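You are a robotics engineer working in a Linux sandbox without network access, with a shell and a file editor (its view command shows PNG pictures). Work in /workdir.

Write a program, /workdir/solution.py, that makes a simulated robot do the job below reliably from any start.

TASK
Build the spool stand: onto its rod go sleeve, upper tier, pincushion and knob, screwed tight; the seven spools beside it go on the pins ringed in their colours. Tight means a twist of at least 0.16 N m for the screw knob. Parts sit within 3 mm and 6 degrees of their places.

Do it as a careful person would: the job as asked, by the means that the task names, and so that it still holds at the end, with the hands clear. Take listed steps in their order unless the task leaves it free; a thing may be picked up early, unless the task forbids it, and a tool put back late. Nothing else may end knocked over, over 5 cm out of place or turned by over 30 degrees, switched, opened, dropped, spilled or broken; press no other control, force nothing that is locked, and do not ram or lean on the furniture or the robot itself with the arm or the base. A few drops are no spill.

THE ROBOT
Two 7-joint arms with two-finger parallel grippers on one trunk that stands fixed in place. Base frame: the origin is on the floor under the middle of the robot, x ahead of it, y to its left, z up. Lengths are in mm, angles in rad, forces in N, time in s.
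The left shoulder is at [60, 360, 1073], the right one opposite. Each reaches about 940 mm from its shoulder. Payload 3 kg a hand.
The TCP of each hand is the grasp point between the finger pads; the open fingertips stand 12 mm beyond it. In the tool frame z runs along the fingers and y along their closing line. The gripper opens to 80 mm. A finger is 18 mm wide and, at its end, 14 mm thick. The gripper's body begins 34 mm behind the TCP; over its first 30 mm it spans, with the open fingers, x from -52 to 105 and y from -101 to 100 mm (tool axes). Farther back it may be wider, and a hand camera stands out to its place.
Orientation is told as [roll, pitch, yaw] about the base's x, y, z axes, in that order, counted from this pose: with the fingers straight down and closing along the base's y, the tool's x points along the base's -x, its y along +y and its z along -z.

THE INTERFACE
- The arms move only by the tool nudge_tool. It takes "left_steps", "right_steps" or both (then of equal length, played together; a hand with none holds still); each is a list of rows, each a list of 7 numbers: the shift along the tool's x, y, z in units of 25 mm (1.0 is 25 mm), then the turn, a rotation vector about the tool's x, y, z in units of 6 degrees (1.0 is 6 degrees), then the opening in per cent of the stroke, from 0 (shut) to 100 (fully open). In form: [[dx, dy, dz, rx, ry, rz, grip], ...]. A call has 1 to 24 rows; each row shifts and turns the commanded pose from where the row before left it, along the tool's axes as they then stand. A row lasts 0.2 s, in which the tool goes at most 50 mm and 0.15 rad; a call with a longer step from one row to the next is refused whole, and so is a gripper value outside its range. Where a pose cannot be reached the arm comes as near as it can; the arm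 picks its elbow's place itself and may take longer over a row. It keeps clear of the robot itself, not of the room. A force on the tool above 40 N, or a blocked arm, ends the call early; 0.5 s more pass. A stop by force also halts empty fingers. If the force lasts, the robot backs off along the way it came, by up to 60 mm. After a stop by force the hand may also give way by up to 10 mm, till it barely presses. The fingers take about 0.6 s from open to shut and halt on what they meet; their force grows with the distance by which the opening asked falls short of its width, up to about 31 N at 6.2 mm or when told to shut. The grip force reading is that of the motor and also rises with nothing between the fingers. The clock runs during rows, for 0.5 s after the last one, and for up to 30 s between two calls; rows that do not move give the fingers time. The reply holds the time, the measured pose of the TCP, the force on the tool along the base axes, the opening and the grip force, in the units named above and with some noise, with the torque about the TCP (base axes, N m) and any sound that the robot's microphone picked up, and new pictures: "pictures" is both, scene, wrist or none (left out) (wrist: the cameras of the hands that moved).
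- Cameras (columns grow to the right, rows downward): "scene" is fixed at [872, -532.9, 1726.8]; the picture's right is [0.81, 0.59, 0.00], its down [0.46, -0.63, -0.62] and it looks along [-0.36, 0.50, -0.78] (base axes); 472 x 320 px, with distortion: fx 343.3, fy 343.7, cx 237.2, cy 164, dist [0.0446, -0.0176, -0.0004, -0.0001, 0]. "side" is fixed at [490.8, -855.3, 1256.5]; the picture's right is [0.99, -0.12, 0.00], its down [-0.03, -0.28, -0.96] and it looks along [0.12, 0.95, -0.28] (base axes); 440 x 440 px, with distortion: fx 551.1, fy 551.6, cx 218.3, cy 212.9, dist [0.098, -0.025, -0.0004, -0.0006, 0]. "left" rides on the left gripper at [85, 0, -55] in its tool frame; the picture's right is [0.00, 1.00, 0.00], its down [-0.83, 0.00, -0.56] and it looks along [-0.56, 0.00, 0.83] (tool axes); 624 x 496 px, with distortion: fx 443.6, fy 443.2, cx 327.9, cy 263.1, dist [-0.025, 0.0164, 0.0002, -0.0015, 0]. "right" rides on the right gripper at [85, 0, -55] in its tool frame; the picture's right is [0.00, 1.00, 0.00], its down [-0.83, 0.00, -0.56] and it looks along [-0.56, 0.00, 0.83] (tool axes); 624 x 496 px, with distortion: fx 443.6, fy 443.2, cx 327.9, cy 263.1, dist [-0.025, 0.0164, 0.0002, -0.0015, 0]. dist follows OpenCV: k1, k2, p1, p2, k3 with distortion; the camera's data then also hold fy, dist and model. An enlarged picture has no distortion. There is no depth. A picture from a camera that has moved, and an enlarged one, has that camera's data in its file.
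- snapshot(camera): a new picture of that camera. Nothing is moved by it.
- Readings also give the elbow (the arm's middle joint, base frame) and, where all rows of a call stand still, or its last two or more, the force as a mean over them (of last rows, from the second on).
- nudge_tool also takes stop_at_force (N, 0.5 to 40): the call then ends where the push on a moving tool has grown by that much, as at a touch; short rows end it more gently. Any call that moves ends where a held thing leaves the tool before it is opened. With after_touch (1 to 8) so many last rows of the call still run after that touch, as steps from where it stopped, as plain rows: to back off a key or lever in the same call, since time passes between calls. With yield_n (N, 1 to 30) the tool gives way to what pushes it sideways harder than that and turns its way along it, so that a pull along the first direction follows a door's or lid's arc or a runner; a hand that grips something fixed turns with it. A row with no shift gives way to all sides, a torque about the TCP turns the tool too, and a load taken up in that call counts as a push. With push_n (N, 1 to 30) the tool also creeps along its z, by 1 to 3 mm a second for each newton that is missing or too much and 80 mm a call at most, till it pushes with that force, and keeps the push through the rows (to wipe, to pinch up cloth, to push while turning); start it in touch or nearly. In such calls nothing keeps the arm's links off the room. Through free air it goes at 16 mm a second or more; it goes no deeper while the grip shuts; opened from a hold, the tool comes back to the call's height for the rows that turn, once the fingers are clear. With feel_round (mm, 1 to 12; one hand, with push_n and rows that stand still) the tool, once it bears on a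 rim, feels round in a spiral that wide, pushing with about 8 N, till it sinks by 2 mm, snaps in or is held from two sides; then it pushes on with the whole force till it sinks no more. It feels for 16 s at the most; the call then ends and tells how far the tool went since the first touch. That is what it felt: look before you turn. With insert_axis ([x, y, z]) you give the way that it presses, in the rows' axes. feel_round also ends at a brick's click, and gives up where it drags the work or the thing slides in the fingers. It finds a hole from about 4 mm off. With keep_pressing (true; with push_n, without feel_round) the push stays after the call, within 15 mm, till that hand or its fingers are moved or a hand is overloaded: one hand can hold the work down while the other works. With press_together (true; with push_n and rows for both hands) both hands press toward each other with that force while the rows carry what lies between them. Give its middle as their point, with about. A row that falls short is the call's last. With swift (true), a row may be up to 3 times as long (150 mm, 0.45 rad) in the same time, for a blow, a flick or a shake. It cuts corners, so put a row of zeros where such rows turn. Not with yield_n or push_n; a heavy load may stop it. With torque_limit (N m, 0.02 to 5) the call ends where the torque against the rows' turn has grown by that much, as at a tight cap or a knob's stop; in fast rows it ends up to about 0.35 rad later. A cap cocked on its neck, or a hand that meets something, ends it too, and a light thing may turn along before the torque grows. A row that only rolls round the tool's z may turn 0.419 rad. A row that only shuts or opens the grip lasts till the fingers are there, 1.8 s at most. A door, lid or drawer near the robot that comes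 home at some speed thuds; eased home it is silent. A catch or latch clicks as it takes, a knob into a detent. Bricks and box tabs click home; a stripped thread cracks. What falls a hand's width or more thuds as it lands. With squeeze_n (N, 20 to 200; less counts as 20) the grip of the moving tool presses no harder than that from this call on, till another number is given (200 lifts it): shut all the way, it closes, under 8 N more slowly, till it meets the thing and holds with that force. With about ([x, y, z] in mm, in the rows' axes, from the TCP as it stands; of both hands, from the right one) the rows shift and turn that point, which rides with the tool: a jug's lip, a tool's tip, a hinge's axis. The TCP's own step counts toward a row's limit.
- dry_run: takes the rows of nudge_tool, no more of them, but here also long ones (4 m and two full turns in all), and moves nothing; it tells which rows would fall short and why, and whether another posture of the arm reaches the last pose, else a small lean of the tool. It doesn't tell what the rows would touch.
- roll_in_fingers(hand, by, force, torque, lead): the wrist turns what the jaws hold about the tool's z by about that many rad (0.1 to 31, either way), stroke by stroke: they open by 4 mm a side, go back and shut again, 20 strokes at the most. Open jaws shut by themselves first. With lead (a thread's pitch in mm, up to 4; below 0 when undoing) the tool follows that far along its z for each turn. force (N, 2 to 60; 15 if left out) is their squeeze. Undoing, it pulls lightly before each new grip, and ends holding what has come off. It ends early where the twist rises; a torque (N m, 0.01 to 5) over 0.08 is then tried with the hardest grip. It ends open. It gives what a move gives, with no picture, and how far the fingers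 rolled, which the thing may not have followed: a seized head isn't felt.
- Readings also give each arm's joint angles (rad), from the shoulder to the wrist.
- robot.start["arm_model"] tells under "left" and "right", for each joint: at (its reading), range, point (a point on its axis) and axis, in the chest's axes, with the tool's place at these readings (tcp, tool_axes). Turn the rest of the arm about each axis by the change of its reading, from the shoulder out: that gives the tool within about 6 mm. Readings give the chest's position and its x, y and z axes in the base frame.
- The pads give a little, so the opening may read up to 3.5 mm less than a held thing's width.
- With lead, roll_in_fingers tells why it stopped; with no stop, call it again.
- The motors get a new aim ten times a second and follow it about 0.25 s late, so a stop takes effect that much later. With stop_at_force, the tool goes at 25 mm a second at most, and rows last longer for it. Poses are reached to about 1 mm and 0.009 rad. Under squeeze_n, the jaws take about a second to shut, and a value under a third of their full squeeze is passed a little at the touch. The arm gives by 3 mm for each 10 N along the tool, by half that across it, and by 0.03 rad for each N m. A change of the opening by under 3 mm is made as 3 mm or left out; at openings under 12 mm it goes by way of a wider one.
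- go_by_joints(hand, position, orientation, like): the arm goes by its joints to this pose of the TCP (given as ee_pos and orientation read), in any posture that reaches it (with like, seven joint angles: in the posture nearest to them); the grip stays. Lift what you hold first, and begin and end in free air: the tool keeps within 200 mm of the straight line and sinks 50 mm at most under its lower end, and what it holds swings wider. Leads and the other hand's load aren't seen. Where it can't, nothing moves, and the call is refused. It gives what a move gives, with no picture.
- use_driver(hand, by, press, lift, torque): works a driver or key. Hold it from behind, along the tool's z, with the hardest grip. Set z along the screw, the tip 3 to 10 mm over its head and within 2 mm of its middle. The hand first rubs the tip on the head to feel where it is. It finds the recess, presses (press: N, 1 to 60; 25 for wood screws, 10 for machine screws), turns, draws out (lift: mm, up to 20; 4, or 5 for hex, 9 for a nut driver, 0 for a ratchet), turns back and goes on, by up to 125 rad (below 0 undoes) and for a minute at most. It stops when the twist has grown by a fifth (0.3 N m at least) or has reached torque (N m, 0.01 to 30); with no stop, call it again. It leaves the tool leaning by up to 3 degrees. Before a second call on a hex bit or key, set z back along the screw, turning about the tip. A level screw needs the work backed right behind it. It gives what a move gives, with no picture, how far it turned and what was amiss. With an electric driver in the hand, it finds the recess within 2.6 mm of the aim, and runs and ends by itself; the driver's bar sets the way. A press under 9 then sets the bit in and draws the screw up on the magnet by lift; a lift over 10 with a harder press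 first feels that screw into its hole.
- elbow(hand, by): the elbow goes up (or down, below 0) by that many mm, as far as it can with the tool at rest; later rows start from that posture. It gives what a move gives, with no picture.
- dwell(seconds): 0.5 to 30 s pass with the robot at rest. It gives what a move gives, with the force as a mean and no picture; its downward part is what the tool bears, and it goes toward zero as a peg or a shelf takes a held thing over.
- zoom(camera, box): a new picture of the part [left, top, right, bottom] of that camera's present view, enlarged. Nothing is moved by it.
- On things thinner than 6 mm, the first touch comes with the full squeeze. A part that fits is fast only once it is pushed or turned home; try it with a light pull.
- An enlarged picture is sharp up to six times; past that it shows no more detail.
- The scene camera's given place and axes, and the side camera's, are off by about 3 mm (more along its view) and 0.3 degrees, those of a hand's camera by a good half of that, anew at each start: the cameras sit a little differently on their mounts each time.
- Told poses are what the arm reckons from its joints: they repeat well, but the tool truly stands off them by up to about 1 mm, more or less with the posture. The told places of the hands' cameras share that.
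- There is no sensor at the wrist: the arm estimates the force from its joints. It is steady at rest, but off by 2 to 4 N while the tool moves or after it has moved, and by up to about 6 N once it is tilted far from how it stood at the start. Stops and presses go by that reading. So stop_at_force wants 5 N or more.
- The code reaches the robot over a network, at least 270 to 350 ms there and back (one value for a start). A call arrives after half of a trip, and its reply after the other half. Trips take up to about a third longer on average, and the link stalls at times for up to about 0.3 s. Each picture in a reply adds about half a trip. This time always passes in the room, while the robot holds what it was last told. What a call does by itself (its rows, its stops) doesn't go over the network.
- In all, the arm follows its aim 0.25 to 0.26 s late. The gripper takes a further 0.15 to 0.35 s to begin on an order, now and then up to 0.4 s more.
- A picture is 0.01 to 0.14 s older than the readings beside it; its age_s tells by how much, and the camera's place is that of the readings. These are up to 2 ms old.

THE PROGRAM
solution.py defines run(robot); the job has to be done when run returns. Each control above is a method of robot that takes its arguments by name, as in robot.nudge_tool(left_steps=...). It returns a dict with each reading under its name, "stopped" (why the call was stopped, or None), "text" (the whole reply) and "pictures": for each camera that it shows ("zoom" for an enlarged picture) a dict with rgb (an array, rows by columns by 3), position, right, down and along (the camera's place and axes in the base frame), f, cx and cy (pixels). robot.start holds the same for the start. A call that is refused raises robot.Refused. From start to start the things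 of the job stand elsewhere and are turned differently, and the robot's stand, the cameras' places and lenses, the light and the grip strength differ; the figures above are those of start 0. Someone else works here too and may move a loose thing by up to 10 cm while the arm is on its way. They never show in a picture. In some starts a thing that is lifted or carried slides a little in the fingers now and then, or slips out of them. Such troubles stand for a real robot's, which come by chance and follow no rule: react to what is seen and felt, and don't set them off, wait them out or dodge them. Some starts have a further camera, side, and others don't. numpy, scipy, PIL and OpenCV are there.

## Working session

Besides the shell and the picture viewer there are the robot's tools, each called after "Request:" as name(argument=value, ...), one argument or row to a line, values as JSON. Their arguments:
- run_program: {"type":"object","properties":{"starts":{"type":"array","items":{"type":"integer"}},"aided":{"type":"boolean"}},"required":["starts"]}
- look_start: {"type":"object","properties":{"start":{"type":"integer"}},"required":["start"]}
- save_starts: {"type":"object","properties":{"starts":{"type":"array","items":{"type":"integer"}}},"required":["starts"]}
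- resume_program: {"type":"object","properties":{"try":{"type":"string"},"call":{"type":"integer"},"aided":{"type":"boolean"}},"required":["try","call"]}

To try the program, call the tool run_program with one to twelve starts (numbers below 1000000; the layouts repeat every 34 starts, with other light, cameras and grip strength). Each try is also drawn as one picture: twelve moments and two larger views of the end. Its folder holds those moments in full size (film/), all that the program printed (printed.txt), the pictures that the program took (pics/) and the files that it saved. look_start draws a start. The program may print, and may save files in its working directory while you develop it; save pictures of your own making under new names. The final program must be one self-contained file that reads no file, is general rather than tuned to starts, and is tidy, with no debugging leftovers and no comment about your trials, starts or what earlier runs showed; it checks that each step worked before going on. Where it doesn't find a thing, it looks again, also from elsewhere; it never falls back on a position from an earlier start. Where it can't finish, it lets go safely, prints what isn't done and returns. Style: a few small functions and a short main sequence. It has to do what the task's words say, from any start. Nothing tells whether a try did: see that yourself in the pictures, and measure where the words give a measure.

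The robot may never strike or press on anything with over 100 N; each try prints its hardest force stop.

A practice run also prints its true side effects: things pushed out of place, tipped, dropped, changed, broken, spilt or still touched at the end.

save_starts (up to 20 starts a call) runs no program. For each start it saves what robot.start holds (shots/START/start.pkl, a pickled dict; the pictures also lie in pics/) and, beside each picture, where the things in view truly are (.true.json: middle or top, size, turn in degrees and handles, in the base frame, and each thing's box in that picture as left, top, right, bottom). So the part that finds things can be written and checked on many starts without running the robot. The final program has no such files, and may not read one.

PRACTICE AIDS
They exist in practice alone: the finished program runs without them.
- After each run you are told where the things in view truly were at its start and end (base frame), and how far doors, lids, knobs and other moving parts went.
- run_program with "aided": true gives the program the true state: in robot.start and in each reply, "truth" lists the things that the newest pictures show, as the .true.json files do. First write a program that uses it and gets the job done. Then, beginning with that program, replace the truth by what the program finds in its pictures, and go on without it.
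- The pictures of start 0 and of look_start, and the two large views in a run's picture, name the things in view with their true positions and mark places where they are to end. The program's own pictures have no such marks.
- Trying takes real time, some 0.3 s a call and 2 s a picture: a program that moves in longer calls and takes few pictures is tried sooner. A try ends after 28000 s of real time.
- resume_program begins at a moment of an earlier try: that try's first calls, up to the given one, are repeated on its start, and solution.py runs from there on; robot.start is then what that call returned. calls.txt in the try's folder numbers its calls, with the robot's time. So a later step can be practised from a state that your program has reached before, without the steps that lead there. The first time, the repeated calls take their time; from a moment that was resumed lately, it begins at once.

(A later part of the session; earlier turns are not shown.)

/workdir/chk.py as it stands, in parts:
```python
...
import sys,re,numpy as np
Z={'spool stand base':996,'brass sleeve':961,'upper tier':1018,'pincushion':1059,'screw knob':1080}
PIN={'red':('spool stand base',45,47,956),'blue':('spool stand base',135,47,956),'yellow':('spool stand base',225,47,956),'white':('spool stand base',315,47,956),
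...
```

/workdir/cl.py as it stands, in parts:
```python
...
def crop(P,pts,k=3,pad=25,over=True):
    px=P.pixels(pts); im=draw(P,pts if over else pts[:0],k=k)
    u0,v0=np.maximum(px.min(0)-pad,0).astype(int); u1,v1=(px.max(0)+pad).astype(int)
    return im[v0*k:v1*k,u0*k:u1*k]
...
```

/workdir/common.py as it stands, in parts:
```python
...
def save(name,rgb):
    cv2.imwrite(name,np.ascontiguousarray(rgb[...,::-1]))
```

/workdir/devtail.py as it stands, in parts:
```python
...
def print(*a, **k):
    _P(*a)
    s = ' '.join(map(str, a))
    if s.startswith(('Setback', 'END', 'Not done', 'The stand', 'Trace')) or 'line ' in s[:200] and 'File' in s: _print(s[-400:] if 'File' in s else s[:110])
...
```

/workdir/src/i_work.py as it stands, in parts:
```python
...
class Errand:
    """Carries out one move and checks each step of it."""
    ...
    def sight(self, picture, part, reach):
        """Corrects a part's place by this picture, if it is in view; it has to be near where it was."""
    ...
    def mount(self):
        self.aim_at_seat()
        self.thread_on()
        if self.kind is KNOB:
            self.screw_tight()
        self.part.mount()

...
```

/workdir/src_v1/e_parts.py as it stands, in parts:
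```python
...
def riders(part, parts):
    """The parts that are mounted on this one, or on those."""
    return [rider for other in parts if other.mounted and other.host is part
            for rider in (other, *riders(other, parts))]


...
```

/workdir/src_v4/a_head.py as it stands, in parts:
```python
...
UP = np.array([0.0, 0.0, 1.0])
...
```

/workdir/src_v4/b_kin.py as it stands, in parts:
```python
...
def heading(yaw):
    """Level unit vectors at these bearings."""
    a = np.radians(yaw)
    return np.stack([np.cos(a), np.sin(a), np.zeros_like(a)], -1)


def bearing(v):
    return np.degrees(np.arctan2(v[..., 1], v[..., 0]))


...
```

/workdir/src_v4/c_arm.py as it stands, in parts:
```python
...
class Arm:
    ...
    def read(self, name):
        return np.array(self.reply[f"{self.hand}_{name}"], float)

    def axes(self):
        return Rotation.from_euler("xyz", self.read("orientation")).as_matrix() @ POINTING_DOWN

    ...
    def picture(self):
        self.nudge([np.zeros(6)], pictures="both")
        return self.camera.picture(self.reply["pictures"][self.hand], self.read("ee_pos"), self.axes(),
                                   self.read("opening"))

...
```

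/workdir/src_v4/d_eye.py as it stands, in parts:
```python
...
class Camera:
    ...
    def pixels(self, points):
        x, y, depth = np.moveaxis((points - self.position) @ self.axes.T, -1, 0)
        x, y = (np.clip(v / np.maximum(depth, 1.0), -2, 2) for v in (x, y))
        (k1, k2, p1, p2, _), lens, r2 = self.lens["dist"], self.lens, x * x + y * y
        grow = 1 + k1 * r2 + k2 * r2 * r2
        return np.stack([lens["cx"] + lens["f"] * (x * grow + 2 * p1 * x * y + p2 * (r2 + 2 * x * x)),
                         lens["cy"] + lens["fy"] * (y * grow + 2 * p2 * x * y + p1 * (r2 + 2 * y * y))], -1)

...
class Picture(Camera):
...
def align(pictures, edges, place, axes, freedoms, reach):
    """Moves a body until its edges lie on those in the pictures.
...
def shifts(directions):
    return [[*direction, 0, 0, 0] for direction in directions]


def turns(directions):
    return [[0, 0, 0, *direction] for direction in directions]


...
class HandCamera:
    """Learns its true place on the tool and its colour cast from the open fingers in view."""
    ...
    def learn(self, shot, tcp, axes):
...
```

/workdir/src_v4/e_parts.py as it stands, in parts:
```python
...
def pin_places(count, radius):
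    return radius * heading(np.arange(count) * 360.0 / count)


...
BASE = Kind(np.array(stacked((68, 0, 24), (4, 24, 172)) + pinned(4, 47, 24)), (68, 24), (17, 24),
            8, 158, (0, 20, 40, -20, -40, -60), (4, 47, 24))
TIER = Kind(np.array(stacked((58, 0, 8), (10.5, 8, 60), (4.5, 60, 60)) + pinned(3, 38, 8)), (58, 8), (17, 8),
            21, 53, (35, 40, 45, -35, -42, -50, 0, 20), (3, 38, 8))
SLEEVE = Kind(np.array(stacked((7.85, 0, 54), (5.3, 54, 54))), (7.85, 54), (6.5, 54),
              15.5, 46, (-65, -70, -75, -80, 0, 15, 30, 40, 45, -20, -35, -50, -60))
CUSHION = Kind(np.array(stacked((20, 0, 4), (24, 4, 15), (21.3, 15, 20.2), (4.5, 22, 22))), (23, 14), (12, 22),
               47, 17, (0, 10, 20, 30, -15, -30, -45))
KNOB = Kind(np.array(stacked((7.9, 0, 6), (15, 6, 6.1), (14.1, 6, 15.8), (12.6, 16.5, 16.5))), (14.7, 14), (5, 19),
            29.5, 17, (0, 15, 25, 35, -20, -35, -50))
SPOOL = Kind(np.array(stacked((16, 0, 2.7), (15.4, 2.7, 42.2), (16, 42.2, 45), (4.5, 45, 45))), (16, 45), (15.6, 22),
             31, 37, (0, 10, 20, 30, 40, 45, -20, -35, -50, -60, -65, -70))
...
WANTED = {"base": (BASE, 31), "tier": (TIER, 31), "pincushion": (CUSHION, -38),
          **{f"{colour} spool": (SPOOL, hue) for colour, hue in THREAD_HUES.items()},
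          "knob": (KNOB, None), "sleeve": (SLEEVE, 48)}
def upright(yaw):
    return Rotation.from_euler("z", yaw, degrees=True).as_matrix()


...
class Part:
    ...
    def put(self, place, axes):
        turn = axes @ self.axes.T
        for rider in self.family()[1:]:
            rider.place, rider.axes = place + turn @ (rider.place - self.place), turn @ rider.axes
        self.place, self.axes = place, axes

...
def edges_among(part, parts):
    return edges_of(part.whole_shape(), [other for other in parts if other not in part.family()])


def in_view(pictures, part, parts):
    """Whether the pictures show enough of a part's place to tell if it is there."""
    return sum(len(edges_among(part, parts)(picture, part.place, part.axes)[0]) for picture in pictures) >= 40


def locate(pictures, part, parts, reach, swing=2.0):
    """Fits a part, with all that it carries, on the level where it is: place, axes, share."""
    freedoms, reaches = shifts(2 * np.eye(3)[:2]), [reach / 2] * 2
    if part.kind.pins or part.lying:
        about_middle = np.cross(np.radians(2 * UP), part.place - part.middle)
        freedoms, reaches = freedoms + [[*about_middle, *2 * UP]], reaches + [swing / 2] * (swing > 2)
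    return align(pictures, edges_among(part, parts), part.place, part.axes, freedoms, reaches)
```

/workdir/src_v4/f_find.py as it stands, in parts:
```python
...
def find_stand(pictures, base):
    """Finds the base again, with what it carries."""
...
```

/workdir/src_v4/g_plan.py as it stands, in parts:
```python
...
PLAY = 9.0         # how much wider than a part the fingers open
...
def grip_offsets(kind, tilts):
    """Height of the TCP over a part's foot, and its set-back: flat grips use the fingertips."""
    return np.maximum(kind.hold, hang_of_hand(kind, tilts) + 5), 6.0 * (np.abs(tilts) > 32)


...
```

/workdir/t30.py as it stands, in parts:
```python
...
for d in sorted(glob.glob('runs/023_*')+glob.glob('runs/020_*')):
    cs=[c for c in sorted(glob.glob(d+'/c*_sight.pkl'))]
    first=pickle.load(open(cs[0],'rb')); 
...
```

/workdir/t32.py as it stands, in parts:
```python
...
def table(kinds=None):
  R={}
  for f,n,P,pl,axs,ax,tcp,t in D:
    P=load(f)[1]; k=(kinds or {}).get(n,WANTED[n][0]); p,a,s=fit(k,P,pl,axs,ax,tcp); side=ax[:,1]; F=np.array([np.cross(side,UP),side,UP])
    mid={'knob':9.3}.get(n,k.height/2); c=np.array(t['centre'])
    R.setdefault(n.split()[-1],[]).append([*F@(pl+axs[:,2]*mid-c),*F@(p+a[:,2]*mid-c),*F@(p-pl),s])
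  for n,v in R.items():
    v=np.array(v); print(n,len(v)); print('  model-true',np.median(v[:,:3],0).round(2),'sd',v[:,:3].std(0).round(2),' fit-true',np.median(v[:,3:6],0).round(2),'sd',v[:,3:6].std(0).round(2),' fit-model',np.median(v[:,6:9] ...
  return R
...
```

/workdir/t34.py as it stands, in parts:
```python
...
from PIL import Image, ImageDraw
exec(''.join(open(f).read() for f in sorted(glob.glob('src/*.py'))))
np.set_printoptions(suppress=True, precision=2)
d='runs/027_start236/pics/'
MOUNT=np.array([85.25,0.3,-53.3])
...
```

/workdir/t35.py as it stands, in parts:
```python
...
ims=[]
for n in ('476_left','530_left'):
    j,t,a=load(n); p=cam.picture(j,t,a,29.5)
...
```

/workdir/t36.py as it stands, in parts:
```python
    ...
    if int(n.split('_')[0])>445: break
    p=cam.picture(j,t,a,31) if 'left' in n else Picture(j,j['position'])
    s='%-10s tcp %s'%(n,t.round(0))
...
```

```bash
cd /workdir; export OMP_NUM_THREADS=1; cat > t37.py <<'E'
import json, glob, os, sys, numpy as np
from PIL import Image, ImageDraw
exec(''.join(open(f).read() for f in sorted(glob.glob((sys.argv[1] if sys.argv[1:] else 'src')+'/*.py'))))
np.set_printoptions(suppress=True, precision=1)
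d='runs/027_start236/pics/'
MOUNT={'left':np.array([85.25,0.3,-53.3]),'right':np.array([84.6,-0.3,-56.0])}
C=np.array([[0,1,0],[-0.8290,0,-0.5592],[-0.5592,0,0.8290]])
def load(n):
    j=json.load(open(d+n+'.json')); j['rgb']=np.array(Image.open(d+n+'.png').convert('RGB'))
    for k in ('position','right','down','along'): j[k]=np.array(j[k])
    ax=np.array([j['right'],j['down'],j['along']]).T@C
    return j, j['position']-ax@MOUNT[n.split('_')[1]], ax
cam={h:HandCamera() for h in MOUNT}
for h in cam:
    for f in sorted(glob.glob(d+'*_%s.json'%h), key=lambda f:int(os.path.basename(f).split('_')[0])):
        n=os.path.basename(f)[:-5]; j,t,a=load(n)
        if t[2]>1200 and len(cam[h].mounts)<12 and int(n.split('_')[0])>0: cam[h].learn(j,t,a)
    print(h,len(cam[h].mounts),np.median(cam[h].mounts,0))
def pic(n,op): j,t,a=load(n); p=cam[n.split('_')[1]].picture(j,t,a,op); p.tcp=t; p.tool=a; p.n=n; return p
P={}
b=P['base']=Part('base',BASE,np.array([753.3,76.7,910.]),upright(152))
def add(n,k,h,seat,yaw=0): p=P[n]=Part(n,k,np.zeros(3),upright(yaw),host=h,seat=seat); p.mount(); return p
add('sleeve',SLEEVE,b,24*UP)
for i,at in enumerate(pin_places(4,47)): add('s%d'%i,SPOOL,b,at+24*UP)
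class Pl: parts=P
E=Errand.__new__(Errand); E.planner=Pl
ims=[]
def S(p,part,reach):
    try: E.sight(p,part,reach); why=''
    except Setback as e: why=str(e)
    iv=in_view([p],part,P.values()); sh=locate([p],part,P.values(),.1)[2] if iv else -1
    print('%-10s %-8s base %s %.1f'%(p.n,part.name,b.place[:2],bearing(b.axes[:,0])),*['%s %s'%(n,P[n].place[:2]) for n in ('tier','cush') if n in P and P[n].mounted],'share %.2f'%sh,why)
    if part.riders or part is b:
        im=Image.fromarray(p.lens['rgb']).copy(); D=ImageDraw.Draw(im); D.text((4,4),p.n+' '+part.name,fill='yellow')
        for u,v in p.pixels(edges_among(part,P.values())(p,part.place,part.axes)[0]): D.ellipse([u-.7,v-.7,u+.7,v+.7],fill='lime')
        ims.append(im)
def held(n,k,p,hold,yaw=0):
    hd,back=grip_offsets(k,np.degrees(np.arccos(-p.tool[2,2]))*np.sign(-p.tool[2,0]))
    P[n]=Part(n,k,p.tcp-hd*UP+back*heading(bearing(p.tool[:,1])-90),upright(yaw))
p=pic('246_left',21); held('tier',TIER,p,53,-49); S(p,b,7)
t=add('tier',TIER,b,78*UP,-49)
p=pic('260_left',21+PLAY); S(p,b,4); S(p,t,4)
pins=pin_places(3,38)+8*UP
p=pic('302_right',31); held('g',SPOOL,p,37); S(p,t,7); add('g',SPOOL,t,pins[0]); p=pic('311_right',31+PLAY); S(p,t,4); S(p,P['g'],4)
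sv=[pic(n,80) for n in '330_left 332_left 334_left 336_left 338_left 340_left 342_left 344_left 349_right 351_right 353_right 355_right 357_right'.split()]
find_stand(sv,b); print('survey',b.place,t.place)
p=pic('376_left',31); held('o',SPOOL,p,37); S(p,t,7); add('o',SPOOL,t,pins[1]); p=pic('384_left',31+PLAY); S(p,t,4); S(p,P['o'],4)
p=pic('402_left',31); held('p',SPOOL,p,37); S(p,t,7); add('p',SPOOL,t,pins[2]); p=pic('411_left',31+PLAY); S(p,t,4); S(p,P['p'],4)
p=pic('427_right',47); held('cush',CUSHION,p,17); S(p,b,7); add('cush',CUSHION,b,138*UP); p=pic('438_right',47+PLAY); S(p,b,4); S(p,P['cush'],4)
p=pic('476_left',29.5); held('k',KNOB,p,17); S(p,b,7); del P['k']
sv=[pic(n,80) for n in '490_left 492_left 494_left 496_left 498_left 500_left 502_left 507_right 509_right 511_right 513_right'.split()]
find_stand(sv,b); print('survey',b.place,t.place)
p=pic('530_left',29.5); held('k',KNOB,p,17); S(p,b,7)
out=Image.new('RGB',(624*3,496*2))
for i,im in enumerate([ims[k] for k in (0,1,2,3,-4,-3)]): out.paste(im,((i%3)*624,(i//3)*496))
out.save('k236d.png')
E
python t37.py
```

```text
left 12 [ 84.   -1.6 -56.4]
right 12 [ 86.5  -0.4 -54.4]Traceback (most recent call last):
  File "/workdir/t37.py", line 40, in <module>
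    p=pic('246_left',21); held('tier',TIER,p,53,-49); S(p,b,7)
                          ~~~~^^^^^^^^^^^^^^^^^^^^^^
  File "/workdir/t37.py", line 38, in held
    hd,back=grip_offsets(k,np.degrees(np.arccos(-p.tool[2,2]))*np.sign(-p.tool[2,0]))
            ~~~~~~~~~~~~^^^^^^^^^^^^^^^^^^^^^^^^^^^^^^^^^^^^^^^^^^^^^^^^^^^^^^^^^^^^^
  File "<string>", line 1005, in grip_offsets
  File "<string>", line 999, in hang_of_hand
IndexError: invalid index to scalar variable.
```

View /workdir/k236d.png

```text
The path /workdir/k236d.png does not exist. Please provide a valid path.
```

```bash
cd /workdir; export OMP_NUM_THREADS=1; sed -n '/^def hang_of_hand/,/^def hand_room/p' src/g_plan.py; sed -i 's|hd,back=grip_offsets(k,np.degrees(np.arccos(-p.tool\[2,2\]))\*np.sign(-p.tool\[2,0\]))|hd,back=(np.ravel(v)[0] for v in grip_offsets(k,np.array([np.degrees(np.arccos(-p.tool[2,2]))*np.sign(-p.tool[2,0])])))|' t37.py; python t37.py
```

```text
def hang_of_hand(kind, tilts):
    """How far the lowest point of the hand lies under the TCP."""
    bars, tilts = hand_bars(kind), np.radians(tilts)[:, None]
    return (bars[:, 1] * np.cos(tilts) + bars[:, 0] * np.sin(tilts)).max(1)


def grip_offsets(kind, tilts):
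    """Height of the TCP over a part's foot, and its set-back: flat grips use the fingertips."""
    return np.maximum(kind.hold, hang_of_hand(kind, tilts) + 5), 6.0 * (np.abs(tilts) > 32)


def hand_room(poses, kind, posts, loaded=False):
left 12 [ 84.   -1.6 -56.4]
right 12 [ 86.5  -0.4 -54.4]
246_left   base     base [755.3  69.4] 151.0 share 0.46 
260_left   base     base [755.3  69.4] 151.0 tier [755.3  69.4] share 0.27 the base is not where it was
260_left   tier     base [755.3  69.4] 151.0 tier [755.3  69.4] share 0.26 the tier is not where it was
302_right  tier     base [755.3  69.4] 151.0 tier [750.3  76.9] share 0.53 
311_right  tier     base [755.3  69.4] 151.0 tier [750.4  77.1] share 0.48 
311_right  g        base [755.3  69.4] 151.0 tier [750.4  77.1] share 0.55 
survey [756.3  70.5 910. ] [751.3  78.  988. ]
376_left   tier     base [756.3  70.5] 151.7 tier [752.8  79.2] share 0.40 
384_left   tier     base [756.3  70.5] 151.7 tier [752.9  79.1] share 0.39 
384_left   o        base [756.3  70.5] 151.7 tier [752.9  79.1] share 0.68 
402_left   tier     base [756.3  70.5] 151.7 tier [752.7  78.2] share 0.59 
411_left   tier     base [756.3  70.5] 151.7 tier [752.8  78.2] share 0.57 
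411_left   p        base [756.3  70.5] 151.7 tier [752.8  78.2] share 0.69 
427_right  base     base [754.6  70.8] 151.5 tier [751.1  78.5] share 0.50 
438_right  base     base [754.6  71.1] 151.6 tier [751.1  78.8] cush [754.6  71.1] share 0.43 
438_right  cush     base [754.6  71.1] 151.6 tier [751.1  78.8] cush [754.6  71.1] share 0.16 the cush is not where it was
476_left   base     base [757.7  70.6] 151.4 tier [754.2  78.3] cush [757.7  70.6] share 0.46 
survey [755.3  70.7 910. ] [752.   78.4 988. ]
530_left   base     base [757.4  70.5] 151.4 tier [753.9  78.2] cush [757.4  70.5] share 0.47 /workdir/t37.py:38: RuntimeWarning: invalid value encountered in arccos
  hd,back=(np.ravel(v)[0] for v in grip_offsets(k,np.array([np.degrees(np.arccos(-p.tool[2,2]))*np.sign(-p.tool[2,0])])))
```

View /workdir/k236d.png

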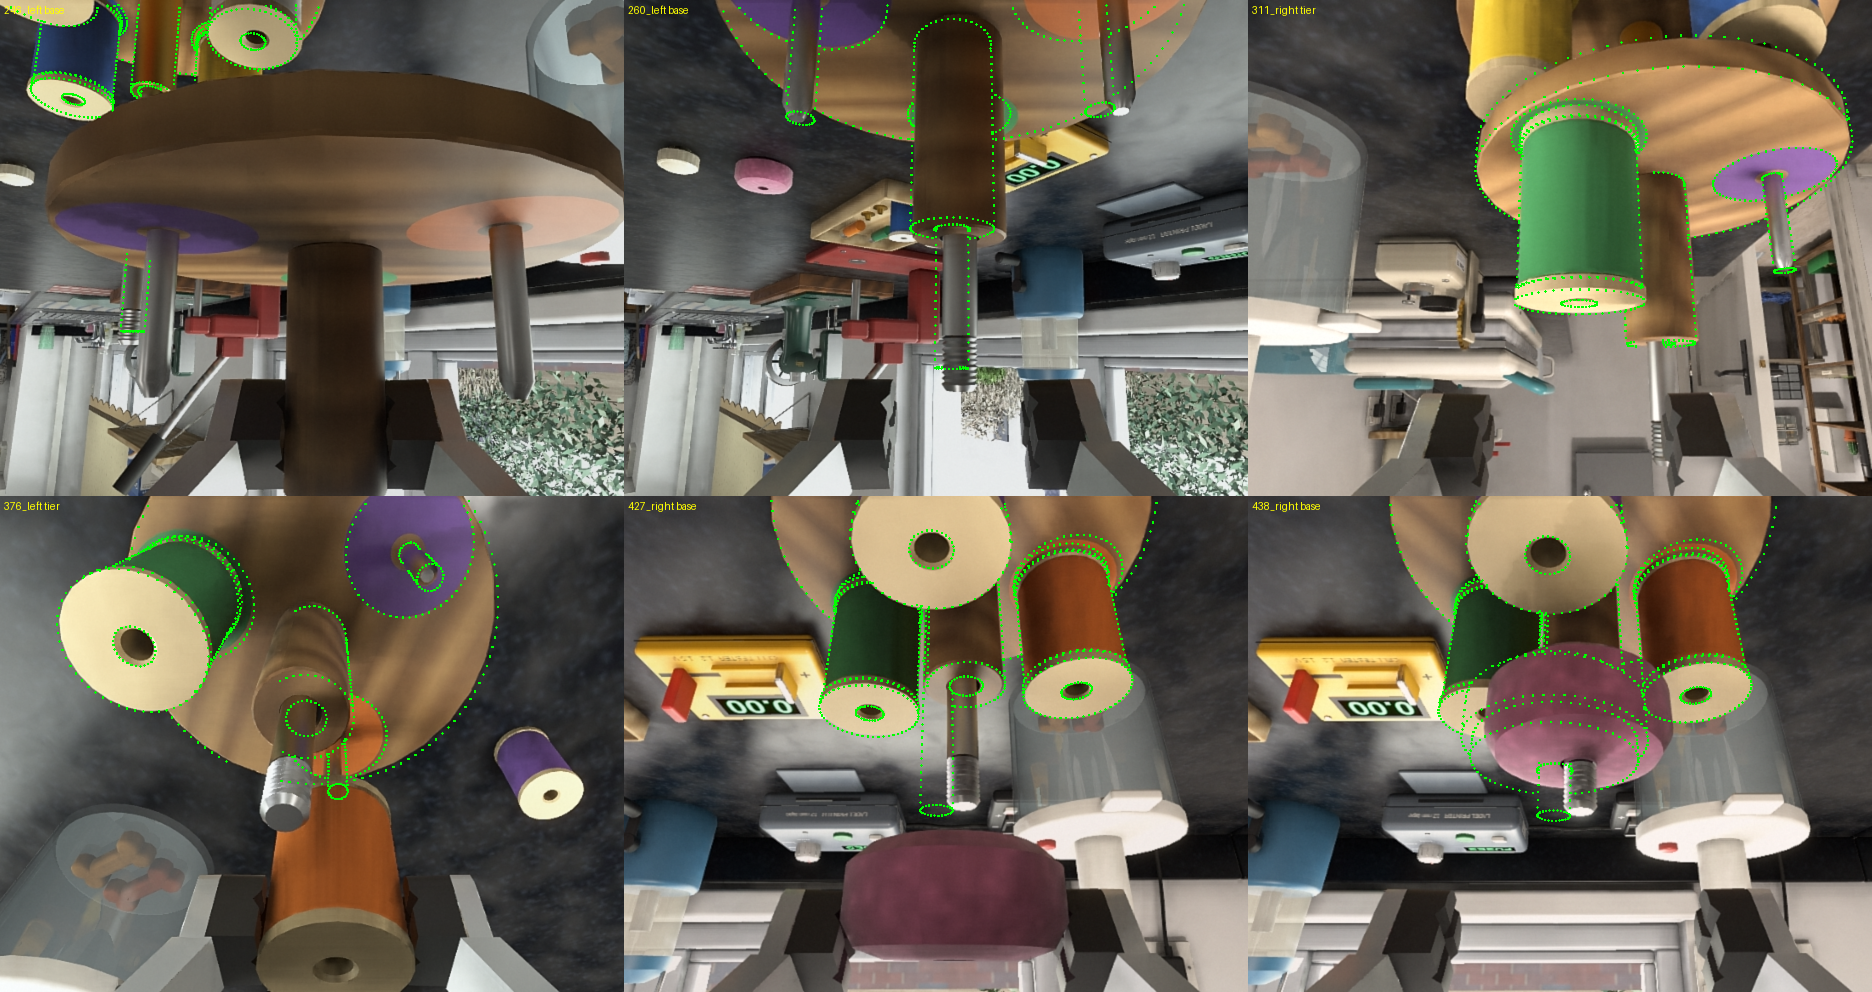

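```bash
cd /workdir; export OMP_NUM_THREADS=1; cat > t38.py <<'E'
exec(open('t37.py').read().split("p=pic('246_left',21)")[0])
p=pic('246_left',21); held('tier',TIER,p,53,-49); print(p.tcp, P['tier'].place)
ims=[]
for start in ((753.3,76.7),(752.5,76),(754,77.5),(751.6,75),(755.3,69.4)):
    b.put(np.array([*start,910.]),upright(152))
    for reach in (0.1,2,4,7):
        pl,ax,sh=locate([p],b,P.values(),reach); print(start,reach,pl[:2],'%.1f %.2f'%(bearing(ax[:,0]),sh),len(edges_among(b,P.values())(p,pl,ax)[0]))
for start in ((753.3,76.7),(755.3,69.4)):
    b.put(np.array([*start,910.]),upright(152))
    im=Image.fromarray(p.lens['rgb']).crop((0,0,380,180)).resize((1520,720),Image.LANCZOS); D=ImageDraw.Draw(im)
    for u,v in p.pixels(edges_among(b,P.values())(p,b.place,b.axes)[0])*4+1.5: D.ellipse([u-2,v-2,u+2,v+2],fill='lime')
    ims.append(im)
out=Image.new('RGB',(1520,1440)); [out.paste(im,(0,720*i)) for i,im in enumerate(ims)]; out.resize((1140,1080)).save('k236e.png')
E
python t38.py 2>&1 | tail -24
```

```text
left 12 [ 84.   -1.6 -56.4]
right 12 [ 86.5  -0.4 -54.4]
[ 774.6  161.8 1107.7] [ 778.3  157.  1054.7]
(753.3, 76.7) 0.1 [754.9  71.9] 150.2 0.41 518
(753.3, 76.7) 2 [755.  71.] 150.6 0.41 519
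(753.3, 76.7) 4 [755.2  69.9] 151.2 0.45 514
(753.3, 76.7) 7 [755.3  69.4] 151.0 0.46 518
(752.5, 76) 0.1 [754.9  71.9] 150.2 0.41 517
(752.5, 76) 2 [755.1  70.7] 150.9 0.41 514
(752.5, 76) 4 [755.3  69.7] 151.2 0.45 516
(752.5, 76) 7 [755.3  69.6] 151.1 0.45 517
(754, 77.5) 0.1 [754.7  72.8] 150.3 0.42 504
(754, 77.5) 2 [755.   71.4] 150.4 0.41 519
(754, 77.5) 4 [755.2  70.3] 151.1 0.43 513
(754, 77.5) 7 [755.3  69.5] 151.1 0.45 517
(751.6, 75) 0.1 [755.   70.5] 150.9 0.43 515
(751.6, 75) 2 [755.2  70.1] 151.1 0.44 515
(751.6, 75) 4 [755.3  69.6] 151.1 0.45 516
(751.6, 75) 7 [755.3  69.4] 151.0 0.46 517
(755.3, 69.4) 0.1 [755.3  69.4] 151.0 0.46 518
(755.3, 69.4) 2 [755.3  69.5] 151.0 0.45 518
(755.3, 69.4) 4 [755.3  69.5] 151.0 0.45 518
(755.3, 69.4) 7 [755.3  69.5] 151.0 0.45 518
```

View /workdir/k236e.png

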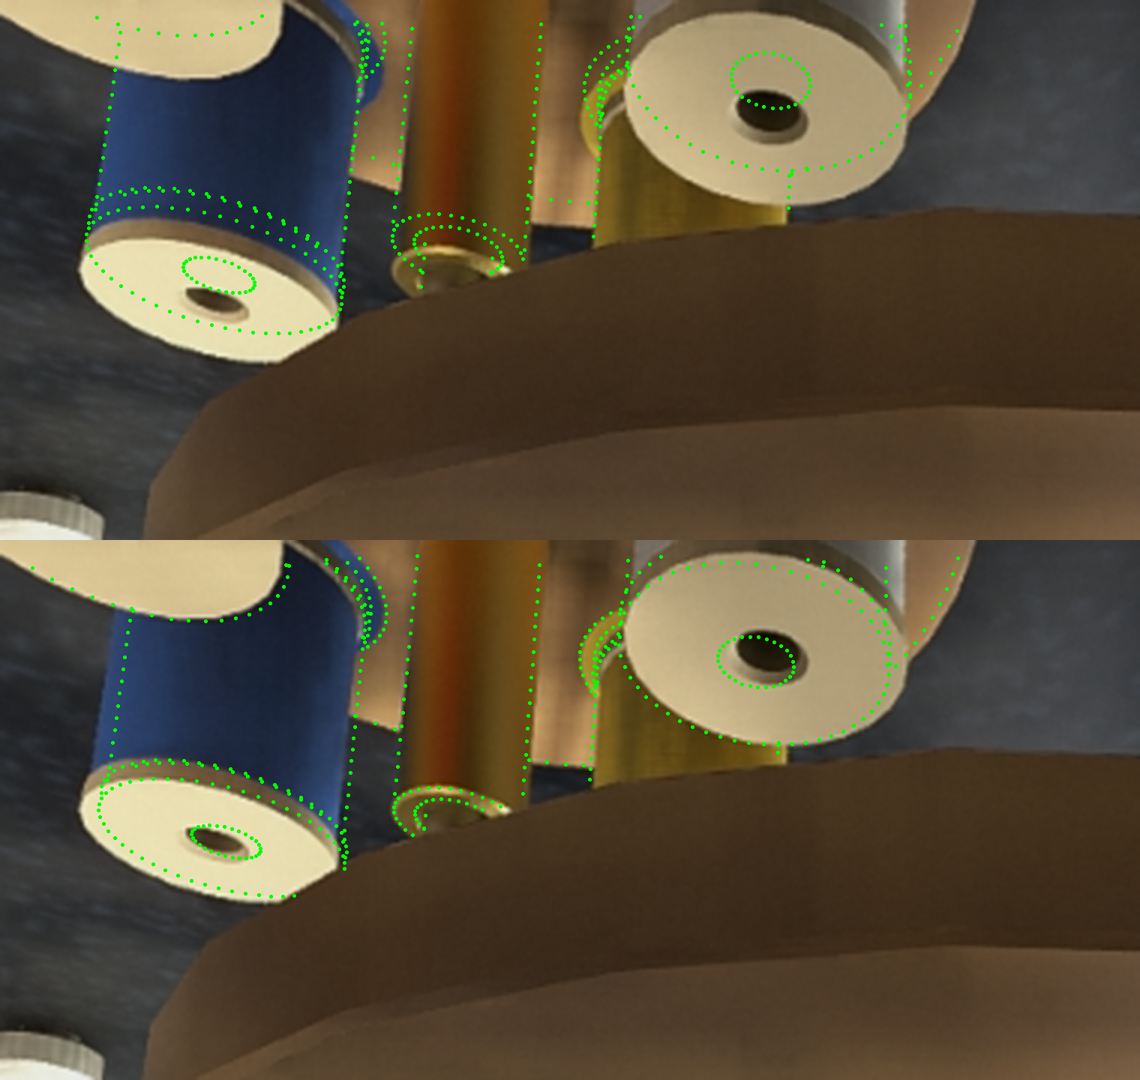

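```bash
cd /workdir; export OMP_NUM_THREADS=1; grep -o '"age_s": [0-9.]*' runs/027_start236/pics/{236,241,246,249,260}_left.json; cat > t39.py <<'E'
exec(open('t37.py').read().split("p=pic('246_left',21)")[0])
def free(p,part,tag):
    fr=shifts([[2,0,0],[0,2,0],[0,0,2]])+turns([2*UP])
    pl,ax,sh=align([p],edges_among(part,P.values()),part.place,part.axes,fr,[3,3,3]); pl0,_,sh0=locate([p],part,P.values(),7)
    print(tag,'level fit',pl0-part.place,'%.2f'%sh0,' free z',pl-part.place,'%.1f %.2f'%(bearing(ax[:,0]),sh))
b.put(np.array([752.4,76.2,910.]),upright(152))
for n in ('246_left','249_left'):
    p=pic(n,21); held('tier',TIER,p,53,-49); free(p,b,n)
t=add('tier',TIER,b,78*UP,-49)
free(pic('260_left',21+PLAY),b,'260')
for n in ('292_right','297_right','320_left','366_left'): free(pic(n,40),b,n)
E
python t39.py 2>&1 | tail -8; python - <<'E'
import glob,re,numpy as np
np.set_printoptions(suppress=True, precision=1)
rows={}
for d in sorted(glob.glob('runs/02[0-5]_*')+glob.glob('runs/019_*')):
    try: L=open(d+'/log.txt').read().split('MOVE')[1:]
    except OSError: continue
    for m in L:
        h=m.split('\n')[0]
        if ' seat ' not in h: continue
        what=h.split()[2]; what=what if what in('tier','knob','sleeve','pincushion') else 'spool'
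        for ln in m.split('lowered')[0].split('\n'):
            x=re.search(r'sight (base|tier) .* share (\S+) err \[(.*?)\]',ln)
            if x and not (what=='tier' and x[1]=='tier') and float(x[2])>0: rows.setdefault((what,x[1]),[]).append((np.linalg.norm(np.array(x[3].split(),float)[:2]),float(x[2]),d[5:]))
for k,v in rows.items():
    e=np.array([a[0] for a in v]); print(k,len(v),'p50 %.1f p90 %.1f'%(np.median(e),np.percentile(e,90)),[(round(a[0],1),a[1],a[2]) for a in sorted(v)[-4:]])
E
```

```text
runs/027_start236/pics/236_left.json:"age_s": 0.072
runs/027_start236/pics/241_left.json:"age_s": 0.092
runs/027_start236/pics/246_left.json:"age_s": 0.079
runs/027_start236/pics/249_left.json:"age_s": 0.078
runs/027_start236/pics/260_left.json:"age_s": 0.1
right 12 [ 86.5  -0.4 -54.4]
246_left level fit [ 2.9 -6.7  0. ] 0.45  free z [0.9 0.2 4.6] 151.8 0.73
249_left level fit [0. 0. 0.] 0.00  free z [0. 0. 0.] 152.0 0.00
260 level fit [ 0.1 -0.2  0. ] 0.34  free z [ 0.2 -0.6  4. ] 151.6 0.56
292_right level fit [-0.   1.5  0. ] 0.68  free z [ 0.1  1.5 -0.1] 152.2 0.68
297_right level fit [-0.5  1.1  0. ] 0.65  free z [ 0.2  0.9 -0.3] 152.1 0.67
320_left level fit [1.8 0.6 0. ] 0.66  free z [1.5 0.6 0.1] 152.3 0.66
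366_left level fit [2.3 1.1 0. ] 0.65  free z [ 2.9  1.4 -0.6] 151.8 0.65
('sleeve', 'base') 44 p50 0.7 p90 1.2 [(np.float64(1.3), 0.64, '023_start124'), (np.float64(1.4), 0.77, '019_start17'), (np.float64(1.5), 0.79, '019_start3'), (np.float64(1.6), 0.7, '020_start98')]
('spool', 'base') 175 p50 0.6 p90 1.4 [(np.float64(2.0), 0.6, '020_start92'), (np.float64(2.1), 0.72, '019_start16'), (np.float64(2.2), 0.5, '020_start93'), (np.float64(3.8), 0.43, '020_start92')]
('spool', 'tier') 123 p50 0.6 p90 1.4 [(np.float64(1.6), 0.57, '025_start106'), (np.float64(1.7), 0.6, '020_start93'), (np.float64(1.7), 0.43, '019_start17'), (np.float64(1.7), 0.66, '023_start131')]
('pincushion', 'base') 41 p50 1.2 p90 2.3 [(np.float64(2.3), 0.66, '019_start3'), (np.float64(2.5), 0.68, '019_start31'), (np.float64(3.0), 0.6, '022_start11'), (np.float64(3.8), 0.63, '019_start20')]
('knob', 'base') 58 p50 1.5 p90 2.6 [(np.float64(2.8), 0.61, '019_start31'), (np.float64(2.8), 0.47, '020_start91'), (np.float64(3.1), 0.57, '022_start11'), (np.float64(3.9), 0.59, '019_start20')]
('tier', 'base') 15 p50 0.8 p90 1.6 [(np.float64(1.3), 0.78, '019_start3'), (np.float64(1.5), 0.63, '023_start104'), (np.float64(1.6), 0.65, '025_start112'), (np.float64(1.7), 0.63, '023_start112')]
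```

```bash
cd /workdir; export OMP_NUM_THREADS=1; cat > t40.py <<'E'
exec(open('t39.py').read().split("for n in ('246_left'")[0])
for n in ('155_left','164_left','173_left','192_left','219_right','228_right'): free(pic(n,40),b,n)
t=Part('tier',TIER,np.array([683,-111,910.]),upright(-95+90)); P['t0']=t
p=pic('236_left',21+PLAY); free(p,t,'236 tier at source'); print(p.tcp)
del P['t0']
t=add('tier',TIER,b,78*UP,-49)
for n in ('260_left','284_left','302_right','311_right','376_left','402_left'): p=pic(n,40); free(p,b,n); print('   ',p.tcp, p.tool[:,2].round(2))
E
python t40.py 2>&1 | tail -21; sed -n 205,262p runs/027_start236/calls.txt | tr '\n' ';' | sed 's/ s nudge_tool//g'
```

```text
right 12 [ 86.5  -0.4 -54.4]
155_left level fit [0.2 1.2 0. ] 0.67  free z [ 0.7 -7.5 -2.1] 152.2 0.71
164_left level fit [ 0.7 -0.1  0. ] 0.28  free z [ 0.7 -0.6 -0.5] 151.8 0.29
173_left level fit [0.9 0.4 0. ] 0.51  free z [ 0.9  0.2 -0.2] 152.1 0.51
192_left level fit [2.  1.3 0. ] 0.33  free z [1.8 1.  0.4] 152.7 0.34
219_right level fit [-1.5  1.2  0. ] 0.42  free z [-1.   1.  -0.5] 152.0 0.47
228_right level fit [-1.3  1.3  0. ] 0.59  free z [-0.7  1.1 -0.4] 152.4 0.64
236 tier at source level fit [ 6.1 -1.8  0. ] 0.30  free z [ 0.8 -0.1  3.8] -4.7 0.58
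[ 675.6 -111.  1033.6]
260_left level fit [ 0.1 -0.2  0. ] 0.34  free z [ 0.2 -0.6  4. ] 151.6 0.56
    [ 751.3   77.4 1097.1] [ 0.4 -0.6 -0.7]
284_left level fit [1.9 0.8 0. ] 0.60  free z [ 2.3  0.5 -0.5] 151.9 0.62
    [ 644.1  146.  1003.2] [ 0. -0. -1.]
302_right level fit [-1.7  0.3  0. ] 0.48  free z [-2.1  1.9 -1. ] 152.4 0.52
    [ 774.8   40.  1073. ] [-0.   0.6 -0.8]
311_right level fit [-1.6  1.2  0. ] 0.37  free z [-2.1  2.1 -0.7] 153.1 0.41
    [ 775.7   42.5 1075.2] [ 0.   0.6 -0.8]
376_left level fit [0.8 1.5 0. ] 0.41  free z [ 0.9  1.7 -0.9] 151.7 0.45
    [ 765.4  113.8 1078.2] [ 0.  0. -1.]
402_left level fit [1. 1. 0.] 0.38  free z [ 1.7  0.9 -0.9] 152.2 0.42
    [ 714.4   70.  1076.5] [ 0.5 -0.  -0.9]
205 494.8;206 495.9;207 497.5;208 498.6;209 499.6;210 500.7;211 504.3;212 505.7;213 507.6;214 509.1;215 510.2;216 516.4;217 517.8 s go_by_joints;218 518.2 s snapshot;219 522.8;220 524.8;221 525.2 s snapshot;222 531.4;223 532.6;224 534.1;225 537.8;226 539.4;227 541.7;228 542.9;229 548.7;230 550.2;231 550.6 s snapshot;232 553.9;233 555.0;234 556.8;235 558.4;236 559.6;237 561.2;238 562.5;239 563.6;240 564.8;241 566.6;242 579.8;243 581.6;244 583.5;245 585.3;246 586.9;247 588.1;248 594.9;249 599.8;250 601.3 s go_by_joints;251 601.7 s snapshot;252 606.6;253 608.5;254 608.8 s snapshot;255 615.3;256 616.4;257 618.0;258 621.6;259 623.2;260 625.5;261 627.6;262 630.3;
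```

```bash
cd /workdir; export OMP_NUM_THREADS=1; cat > t41.py <<'E'
import glob, sys, pickle, re, numpy as np
exec(''.join(open(f).read() for f in sorted(glob.glob('src/*.py'))))
np.set_printoptions(suppress=True, precision=1)
short=lambda n:{'spool stand base':'base','upper tier':'tier','brass sleeve':'sleeve','screw knob':'knob'}.get(n,n.replace('cotton ',''))
def rebuild(c):
    P={n:Part(n,WANTED[n][0],p,a) for n,p,a,m in c['parts']}
    for n,p,a,m in c['parts']:
        if m:
            h=P['tier'] if 'spool' in n and p[2]>960 else P['base']
            P[n].host=h; h.riders.append(P[n])
    return P
out=[]
for d in sys.argv[2:]:
    for f in sorted(glob.glob(d+'/c*_sight.pkl')):
        c=pickle.load(open(f,'rb')); P=rebuild(c); part=P[c['name']]
        if part.mounted: part=part.host
        p=Picture(c['shot'],c['position'],c['tint']); p.usable=c['usable'].astype(np.float32)
        if not in_view([p],part,P.values()) or part.lying: continue
        pl0,_,s0=locate([p],part,P.values(),7)
        fr=shifts([[2,0,0],[0,2,0],[0,0,2]])+turns([2*UP]*bool(part.kind.pins))
        pl,_,s=align([p],edges_among(part,P.values()),part.place,part.axes,fr,[3.5,3.5,2.5])
        T=[t for t in c['reply'].get('truth') or [] if short(t['name'])==part.name]
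        e=[np.linalg.norm((q-T[0]['centre'])[:2]) if T else np.nan for q in (pl0,pl)]
        h=[k for k in ('left','right') if np.linalg.norm(c['position']-c['reply'][k+'_ee_pos'])<120][0]
        out.append((f,part.name,h,np.degrees(np.arcsin(-c['shot']['along'][2])),s0,s,pl[2]-part.place[2],*e))
pickle.dump(out,open(sys.argv[1],'wb'))
E
(timeout 560 python t41.py fz1.pkl runs/026_* runs/025_* runs/022_* & timeout 560 python t41.py fz2.pkl runs/023_* runs/020_* ; wait); python - <<'E'
import pickle, numpy as np
O=pickle.load(open('fz1.pkl','rb'))+pickle.load(open('fz2.pkl','rb')); print(len(O))
g=np.array([o[5]-o[4] for o in O]); print([(t,int((g>t).sum())) for t in (.05,.1,.15,.2)])
for o in sorted(O,key=lambda o:o[4]-o[5])[:30]: print('%-40s %-12s %-5s pitch %.0f share %.2f->%.2f dz %.1f err %.1f->%.1f'%(o[0][5:-10],*o[1:]))
E
```

```text
1561
[(0.05, 313), (0.1, 109), (0.15, 40), (0.2, 14)]
020_start92/c253                         base         left  pitch 11 share 0.43->0.77 dz 1.7 err 3.9->1.0
020_start92/c243                         white spool  left  pitch 11 share 0.47->0.77 dz 1.5 err 1.8->1.4
020_start92/c264                         base         left  pitch 11 share 0.42->0.68 dz 2.0 err 6.1->1.4
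023_start104/c102                        yellow spool right pitch 16 share 0.50->0.74 dz 1.2 err 2.0->0.5
026_start222/c275                        blue spool   right pitch 16 share 0.44->0.68 dz 1.4 err nan->nan
023_start104/c073                        white spool  left  pitch 16 share 0.56->0.79 dz -0.8 err 1.3->0.5
026_start219/c316                        tier         left  pitch 16 share 0.49->0.71 dz -0.9 err nan->nan
020_start91/c137                         base         left  pitch 46 share 0.46->0.67 dz -1.8 err 1.0->1.3
025_start112/c160                        base         right pitch 26 share 0.49->0.70 dz -1.1 err 1.0->0.5
022_start17/c330                         green spool  right pitch 11 share 0.56->0.77 dz -1.1 err 3.1->1.2
023_start112/c169                        base         right pitch 26 share 0.46->0.67 dz -1.0 err 1.3->0.8
022_start11/c337                         base         left  pitch 26 share 0.45->0.65 dz -1.3 err 0.8->1.5
020_start91/c174                         base         left  pitch 26 share 0.36->0.57 dz -1.4 err 1.2->1.4
026_start222/c075                        blue spool   right pitch 26 share 0.55->0.76 dz 1.5 err nan->nan
020_start91/c118                         base         left  pitch 46 share 0.44->0.63 dz -1.8 err 1.4->0.6
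020_start91/c163                         base         left  pitch 26 share 0.35->0.55 dz -1.9 err 1.6->1.6
020_start91/c154                         blue spool   left  pitch 26 share 0.55->0.75 dz -1.4 err 1.8->0.6
020_start93/c226                         white spool  left  pitch 16 share 0.50->0.70 dz 1.0 err 1.4->0.3
020_start91/c146                         base         left  pitch 46 share 0.43->0.62 dz -2.2 err 1.1->1.5
022_start11/c445                         tier         left  pitch 26 share 0.48->0.66 dz -1.0 err 1.5->1.2
020_start91/c110                         base         left  pitch 46 share 0.46->0.65 dz -1.8 err 1.6->0.9
023_start108/c349                        tier         left  pitch 36 share 0.54->0.72 dz -1.1 err 0.9->1.1
023_start129/c231                        base         left  pitch 11 share 0.52->0.70 dz -1.0 err 1.3->1.0
020_start89/c205                         base         left  pitch 46 share 0.53->0.71 dz -1.3 err 1.2->0.7
020_start91/c082                         base         left  pitch 46 share 0.52->0.69 dz -1.5 err 0.5->0.9
026_start222/c379                        base         left  pitch 26 share 0.50->0.67 dz -0.8 err nan->nan
026_start219/c211                        base         right pitch 46 share 0.53->0.70 dz -1.3 err nan->nan
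020_start89/c214                         base         left  pitch 46 share 0.54->0.71 dz -1.3 err 1.2->0.5
023_start124/c043                        sleeve       right pitch 54 share 0.75->0.92 dz -5.7 err 0.6->0.6
025_start104/c074                        white spool  left  pitch 16 share 0.62->0.78 dz -0.6 err 0.9->0.7
```

```bash
cd /workdir; python - <<'E'
import pickle, numpy as np
O=[o for o in pickle.load(open('fz1.pkl','rb'))+pickle.load(open('fz2.pkl','rb')) if np.isfinite(o[7]) and o[7]<12]
g=np.array([o[5]-o[4] for o in O]); e0,e1=np.array([o[7:9] for o in O]).T; pitch=np.array([o[3] for o in O])
print(len(O))
for t in (9,.2,.15,.1,.07,.05,.02,-9):
    e=np.where(g>t,e1,e0); print(t,int((g>t).sum()),'mean %.2f p90 %.2f p99 %.2f max %.1f  >2mm %d >3mm %d'%(e.mean(),*np.percentile(e,[90,99]),e.max(),(e>2).sum(),(e>3).sum()))
print('worse by >0.8 at gain>.07')
for o,a in zip(O,g):
    if a>.07 and o[8]-o[7]>.8: print('%-24s %-12s %-5s pitch %.0f share %.2f->%.2f dz %.1f err %.1f->%.1f'%(o[0][5:-10],*o[1:]))
print('largest level errors')
for o in sorted(O,key=lambda o:-o[7])[:16]: print('%-24s %-12s %-5s pitch %.0f share %.2f->%.2f dz %.1f err %.1f->%.1f'%(o[0][5:-10],*o[1:]))
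E
```

```text
1115
9 0 mean 0.82 p90 1.53 p99 2.36 max 9.1  >2mm 29 >3mm 6
0.2 11 mean 0.81 p90 1.53 p99 2.30 max 9.1  >2mm 26 >3mm 3
0.15 33 mean 0.80 p90 1.52 p99 2.30 max 9.1  >2mm 26 >3mm 3
0.1 81 mean 0.80 p90 1.52 p99 2.22 max 9.1  >2mm 22 >3mm 4
0.07 141 mean 0.80 p90 1.51 p99 2.22 max 9.1  >2mm 22 >3mm 4
0.05 223 mean 0.81 p90 1.51 p99 2.30 max 9.1  >2mm 22 >3mm 4
0.02 466 mean 0.82 p90 1.53 p99 2.31 max 9.0  >2mm 23 >3mm 5
-9 1115 mean 0.84 p90 1.50 p99 2.30 max 9.0  >2mm 26 >3mm 7
worse by >0.8 at gain>.07
025_start104/c346        base         left  pitch 26 share 0.47->0.54 dz -1.0 err 0.7->1.6
022_start11/c328         base         left  pitch 26 share 0.51->0.66 dz -1.1 err 0.6->1.4
022_start11/c437         base         left  pitch 26 share 0.43->0.53 dz -1.1 err 0.6->1.6
022_start7/c464          base         left  pitch 26 share 0.47->0.57 dz -0.9 err 2.1->3.0
023_start111/c060        sleeve       right pitch 54 share 0.77->0.87 dz -5.0 err 0.9->1.7
023_start118/c377        pincushion   left  pitch 46 share 0.51->0.64 dz -2.1 err 0.0->1.3
023_start129/c504        tier         left  pitch 26 share 0.53->0.68 dz -0.8 err 0.6->1.6
023_start131/c255        base         right pitch 11 share 0.61->0.71 dz -1.5 err 0.9->1.8
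020_start69/c092         base         left  pitch 54 share 0.59->0.72 dz -3.8 err 0.2->1.4
020_start76/c066         base         right pitch 54 share 0.59->0.74 dz -2.5 err 0.3->1.1
020_start94/c043         sleeve       right pitch 59 share 0.53->0.61 dz -6.6 err 0.2->1.0
largest level errors
020_start91/c427         base         left  pitch 56 share 0.16->0.20 dz 3.7 err 9.1->9.0
020_start92/c264         base         left  pitch 11 share 0.42->0.68 dz 2.0 err 6.1->1.4
020_start92/c253         base         left  pitch 11 share 0.43->0.77 dz 1.7 err 3.9->1.0
022_start11/c488         base         right pitch 56 share 0.57->0.58 dz -0.5 err 3.1->3.3
022_start17/c330         green spool  right pitch 11 share 0.56->0.77 dz -1.1 err 3.1->1.2
022_start11/c472         base         right pitch 56 share 0.56->0.57 dz -0.7 err 3.1->3.3
022_start11/c461         base         right pitch 56 share 0.60->0.59 dz -0.2 err 3.0->3.1
020_start91/c371         base         left  pitch 56 share 0.47->0.50 dz -1.6 err 2.9->2.3
022_start17/c321         base         right pitch 11 share 0.35->0.35 dz 0.2 err 2.6->3.1
020_start93/c245         base         left  pitch 16 share 0.44->0.56 dz 0.7 err 2.5->1.1
023_start111/c052        base         right pitch 36 share 0.47->0.49 dz -1.1 err 2.5->1.0
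022_start7/c544          base         right pitch 56 share 0.60->0.60 dz 0.0 err 2.4->2.3
020_start93/c396         base         right pitch 56 share 0.59->0.59 dz -0.3 err 2.3->2.2
020_start91/c100         red spool    left  pitch 46 share 0.66->0.76 dz -1.8 err 2.3->1.0
020_start93/c369         base         right pitch 46 share 0.69->0.69 dz -0.0 err 2.3->2.3
020_start93/c236         base         left  pitch 16 share 0.50->0.61 dz 0.7 err 2.2->0.8
```

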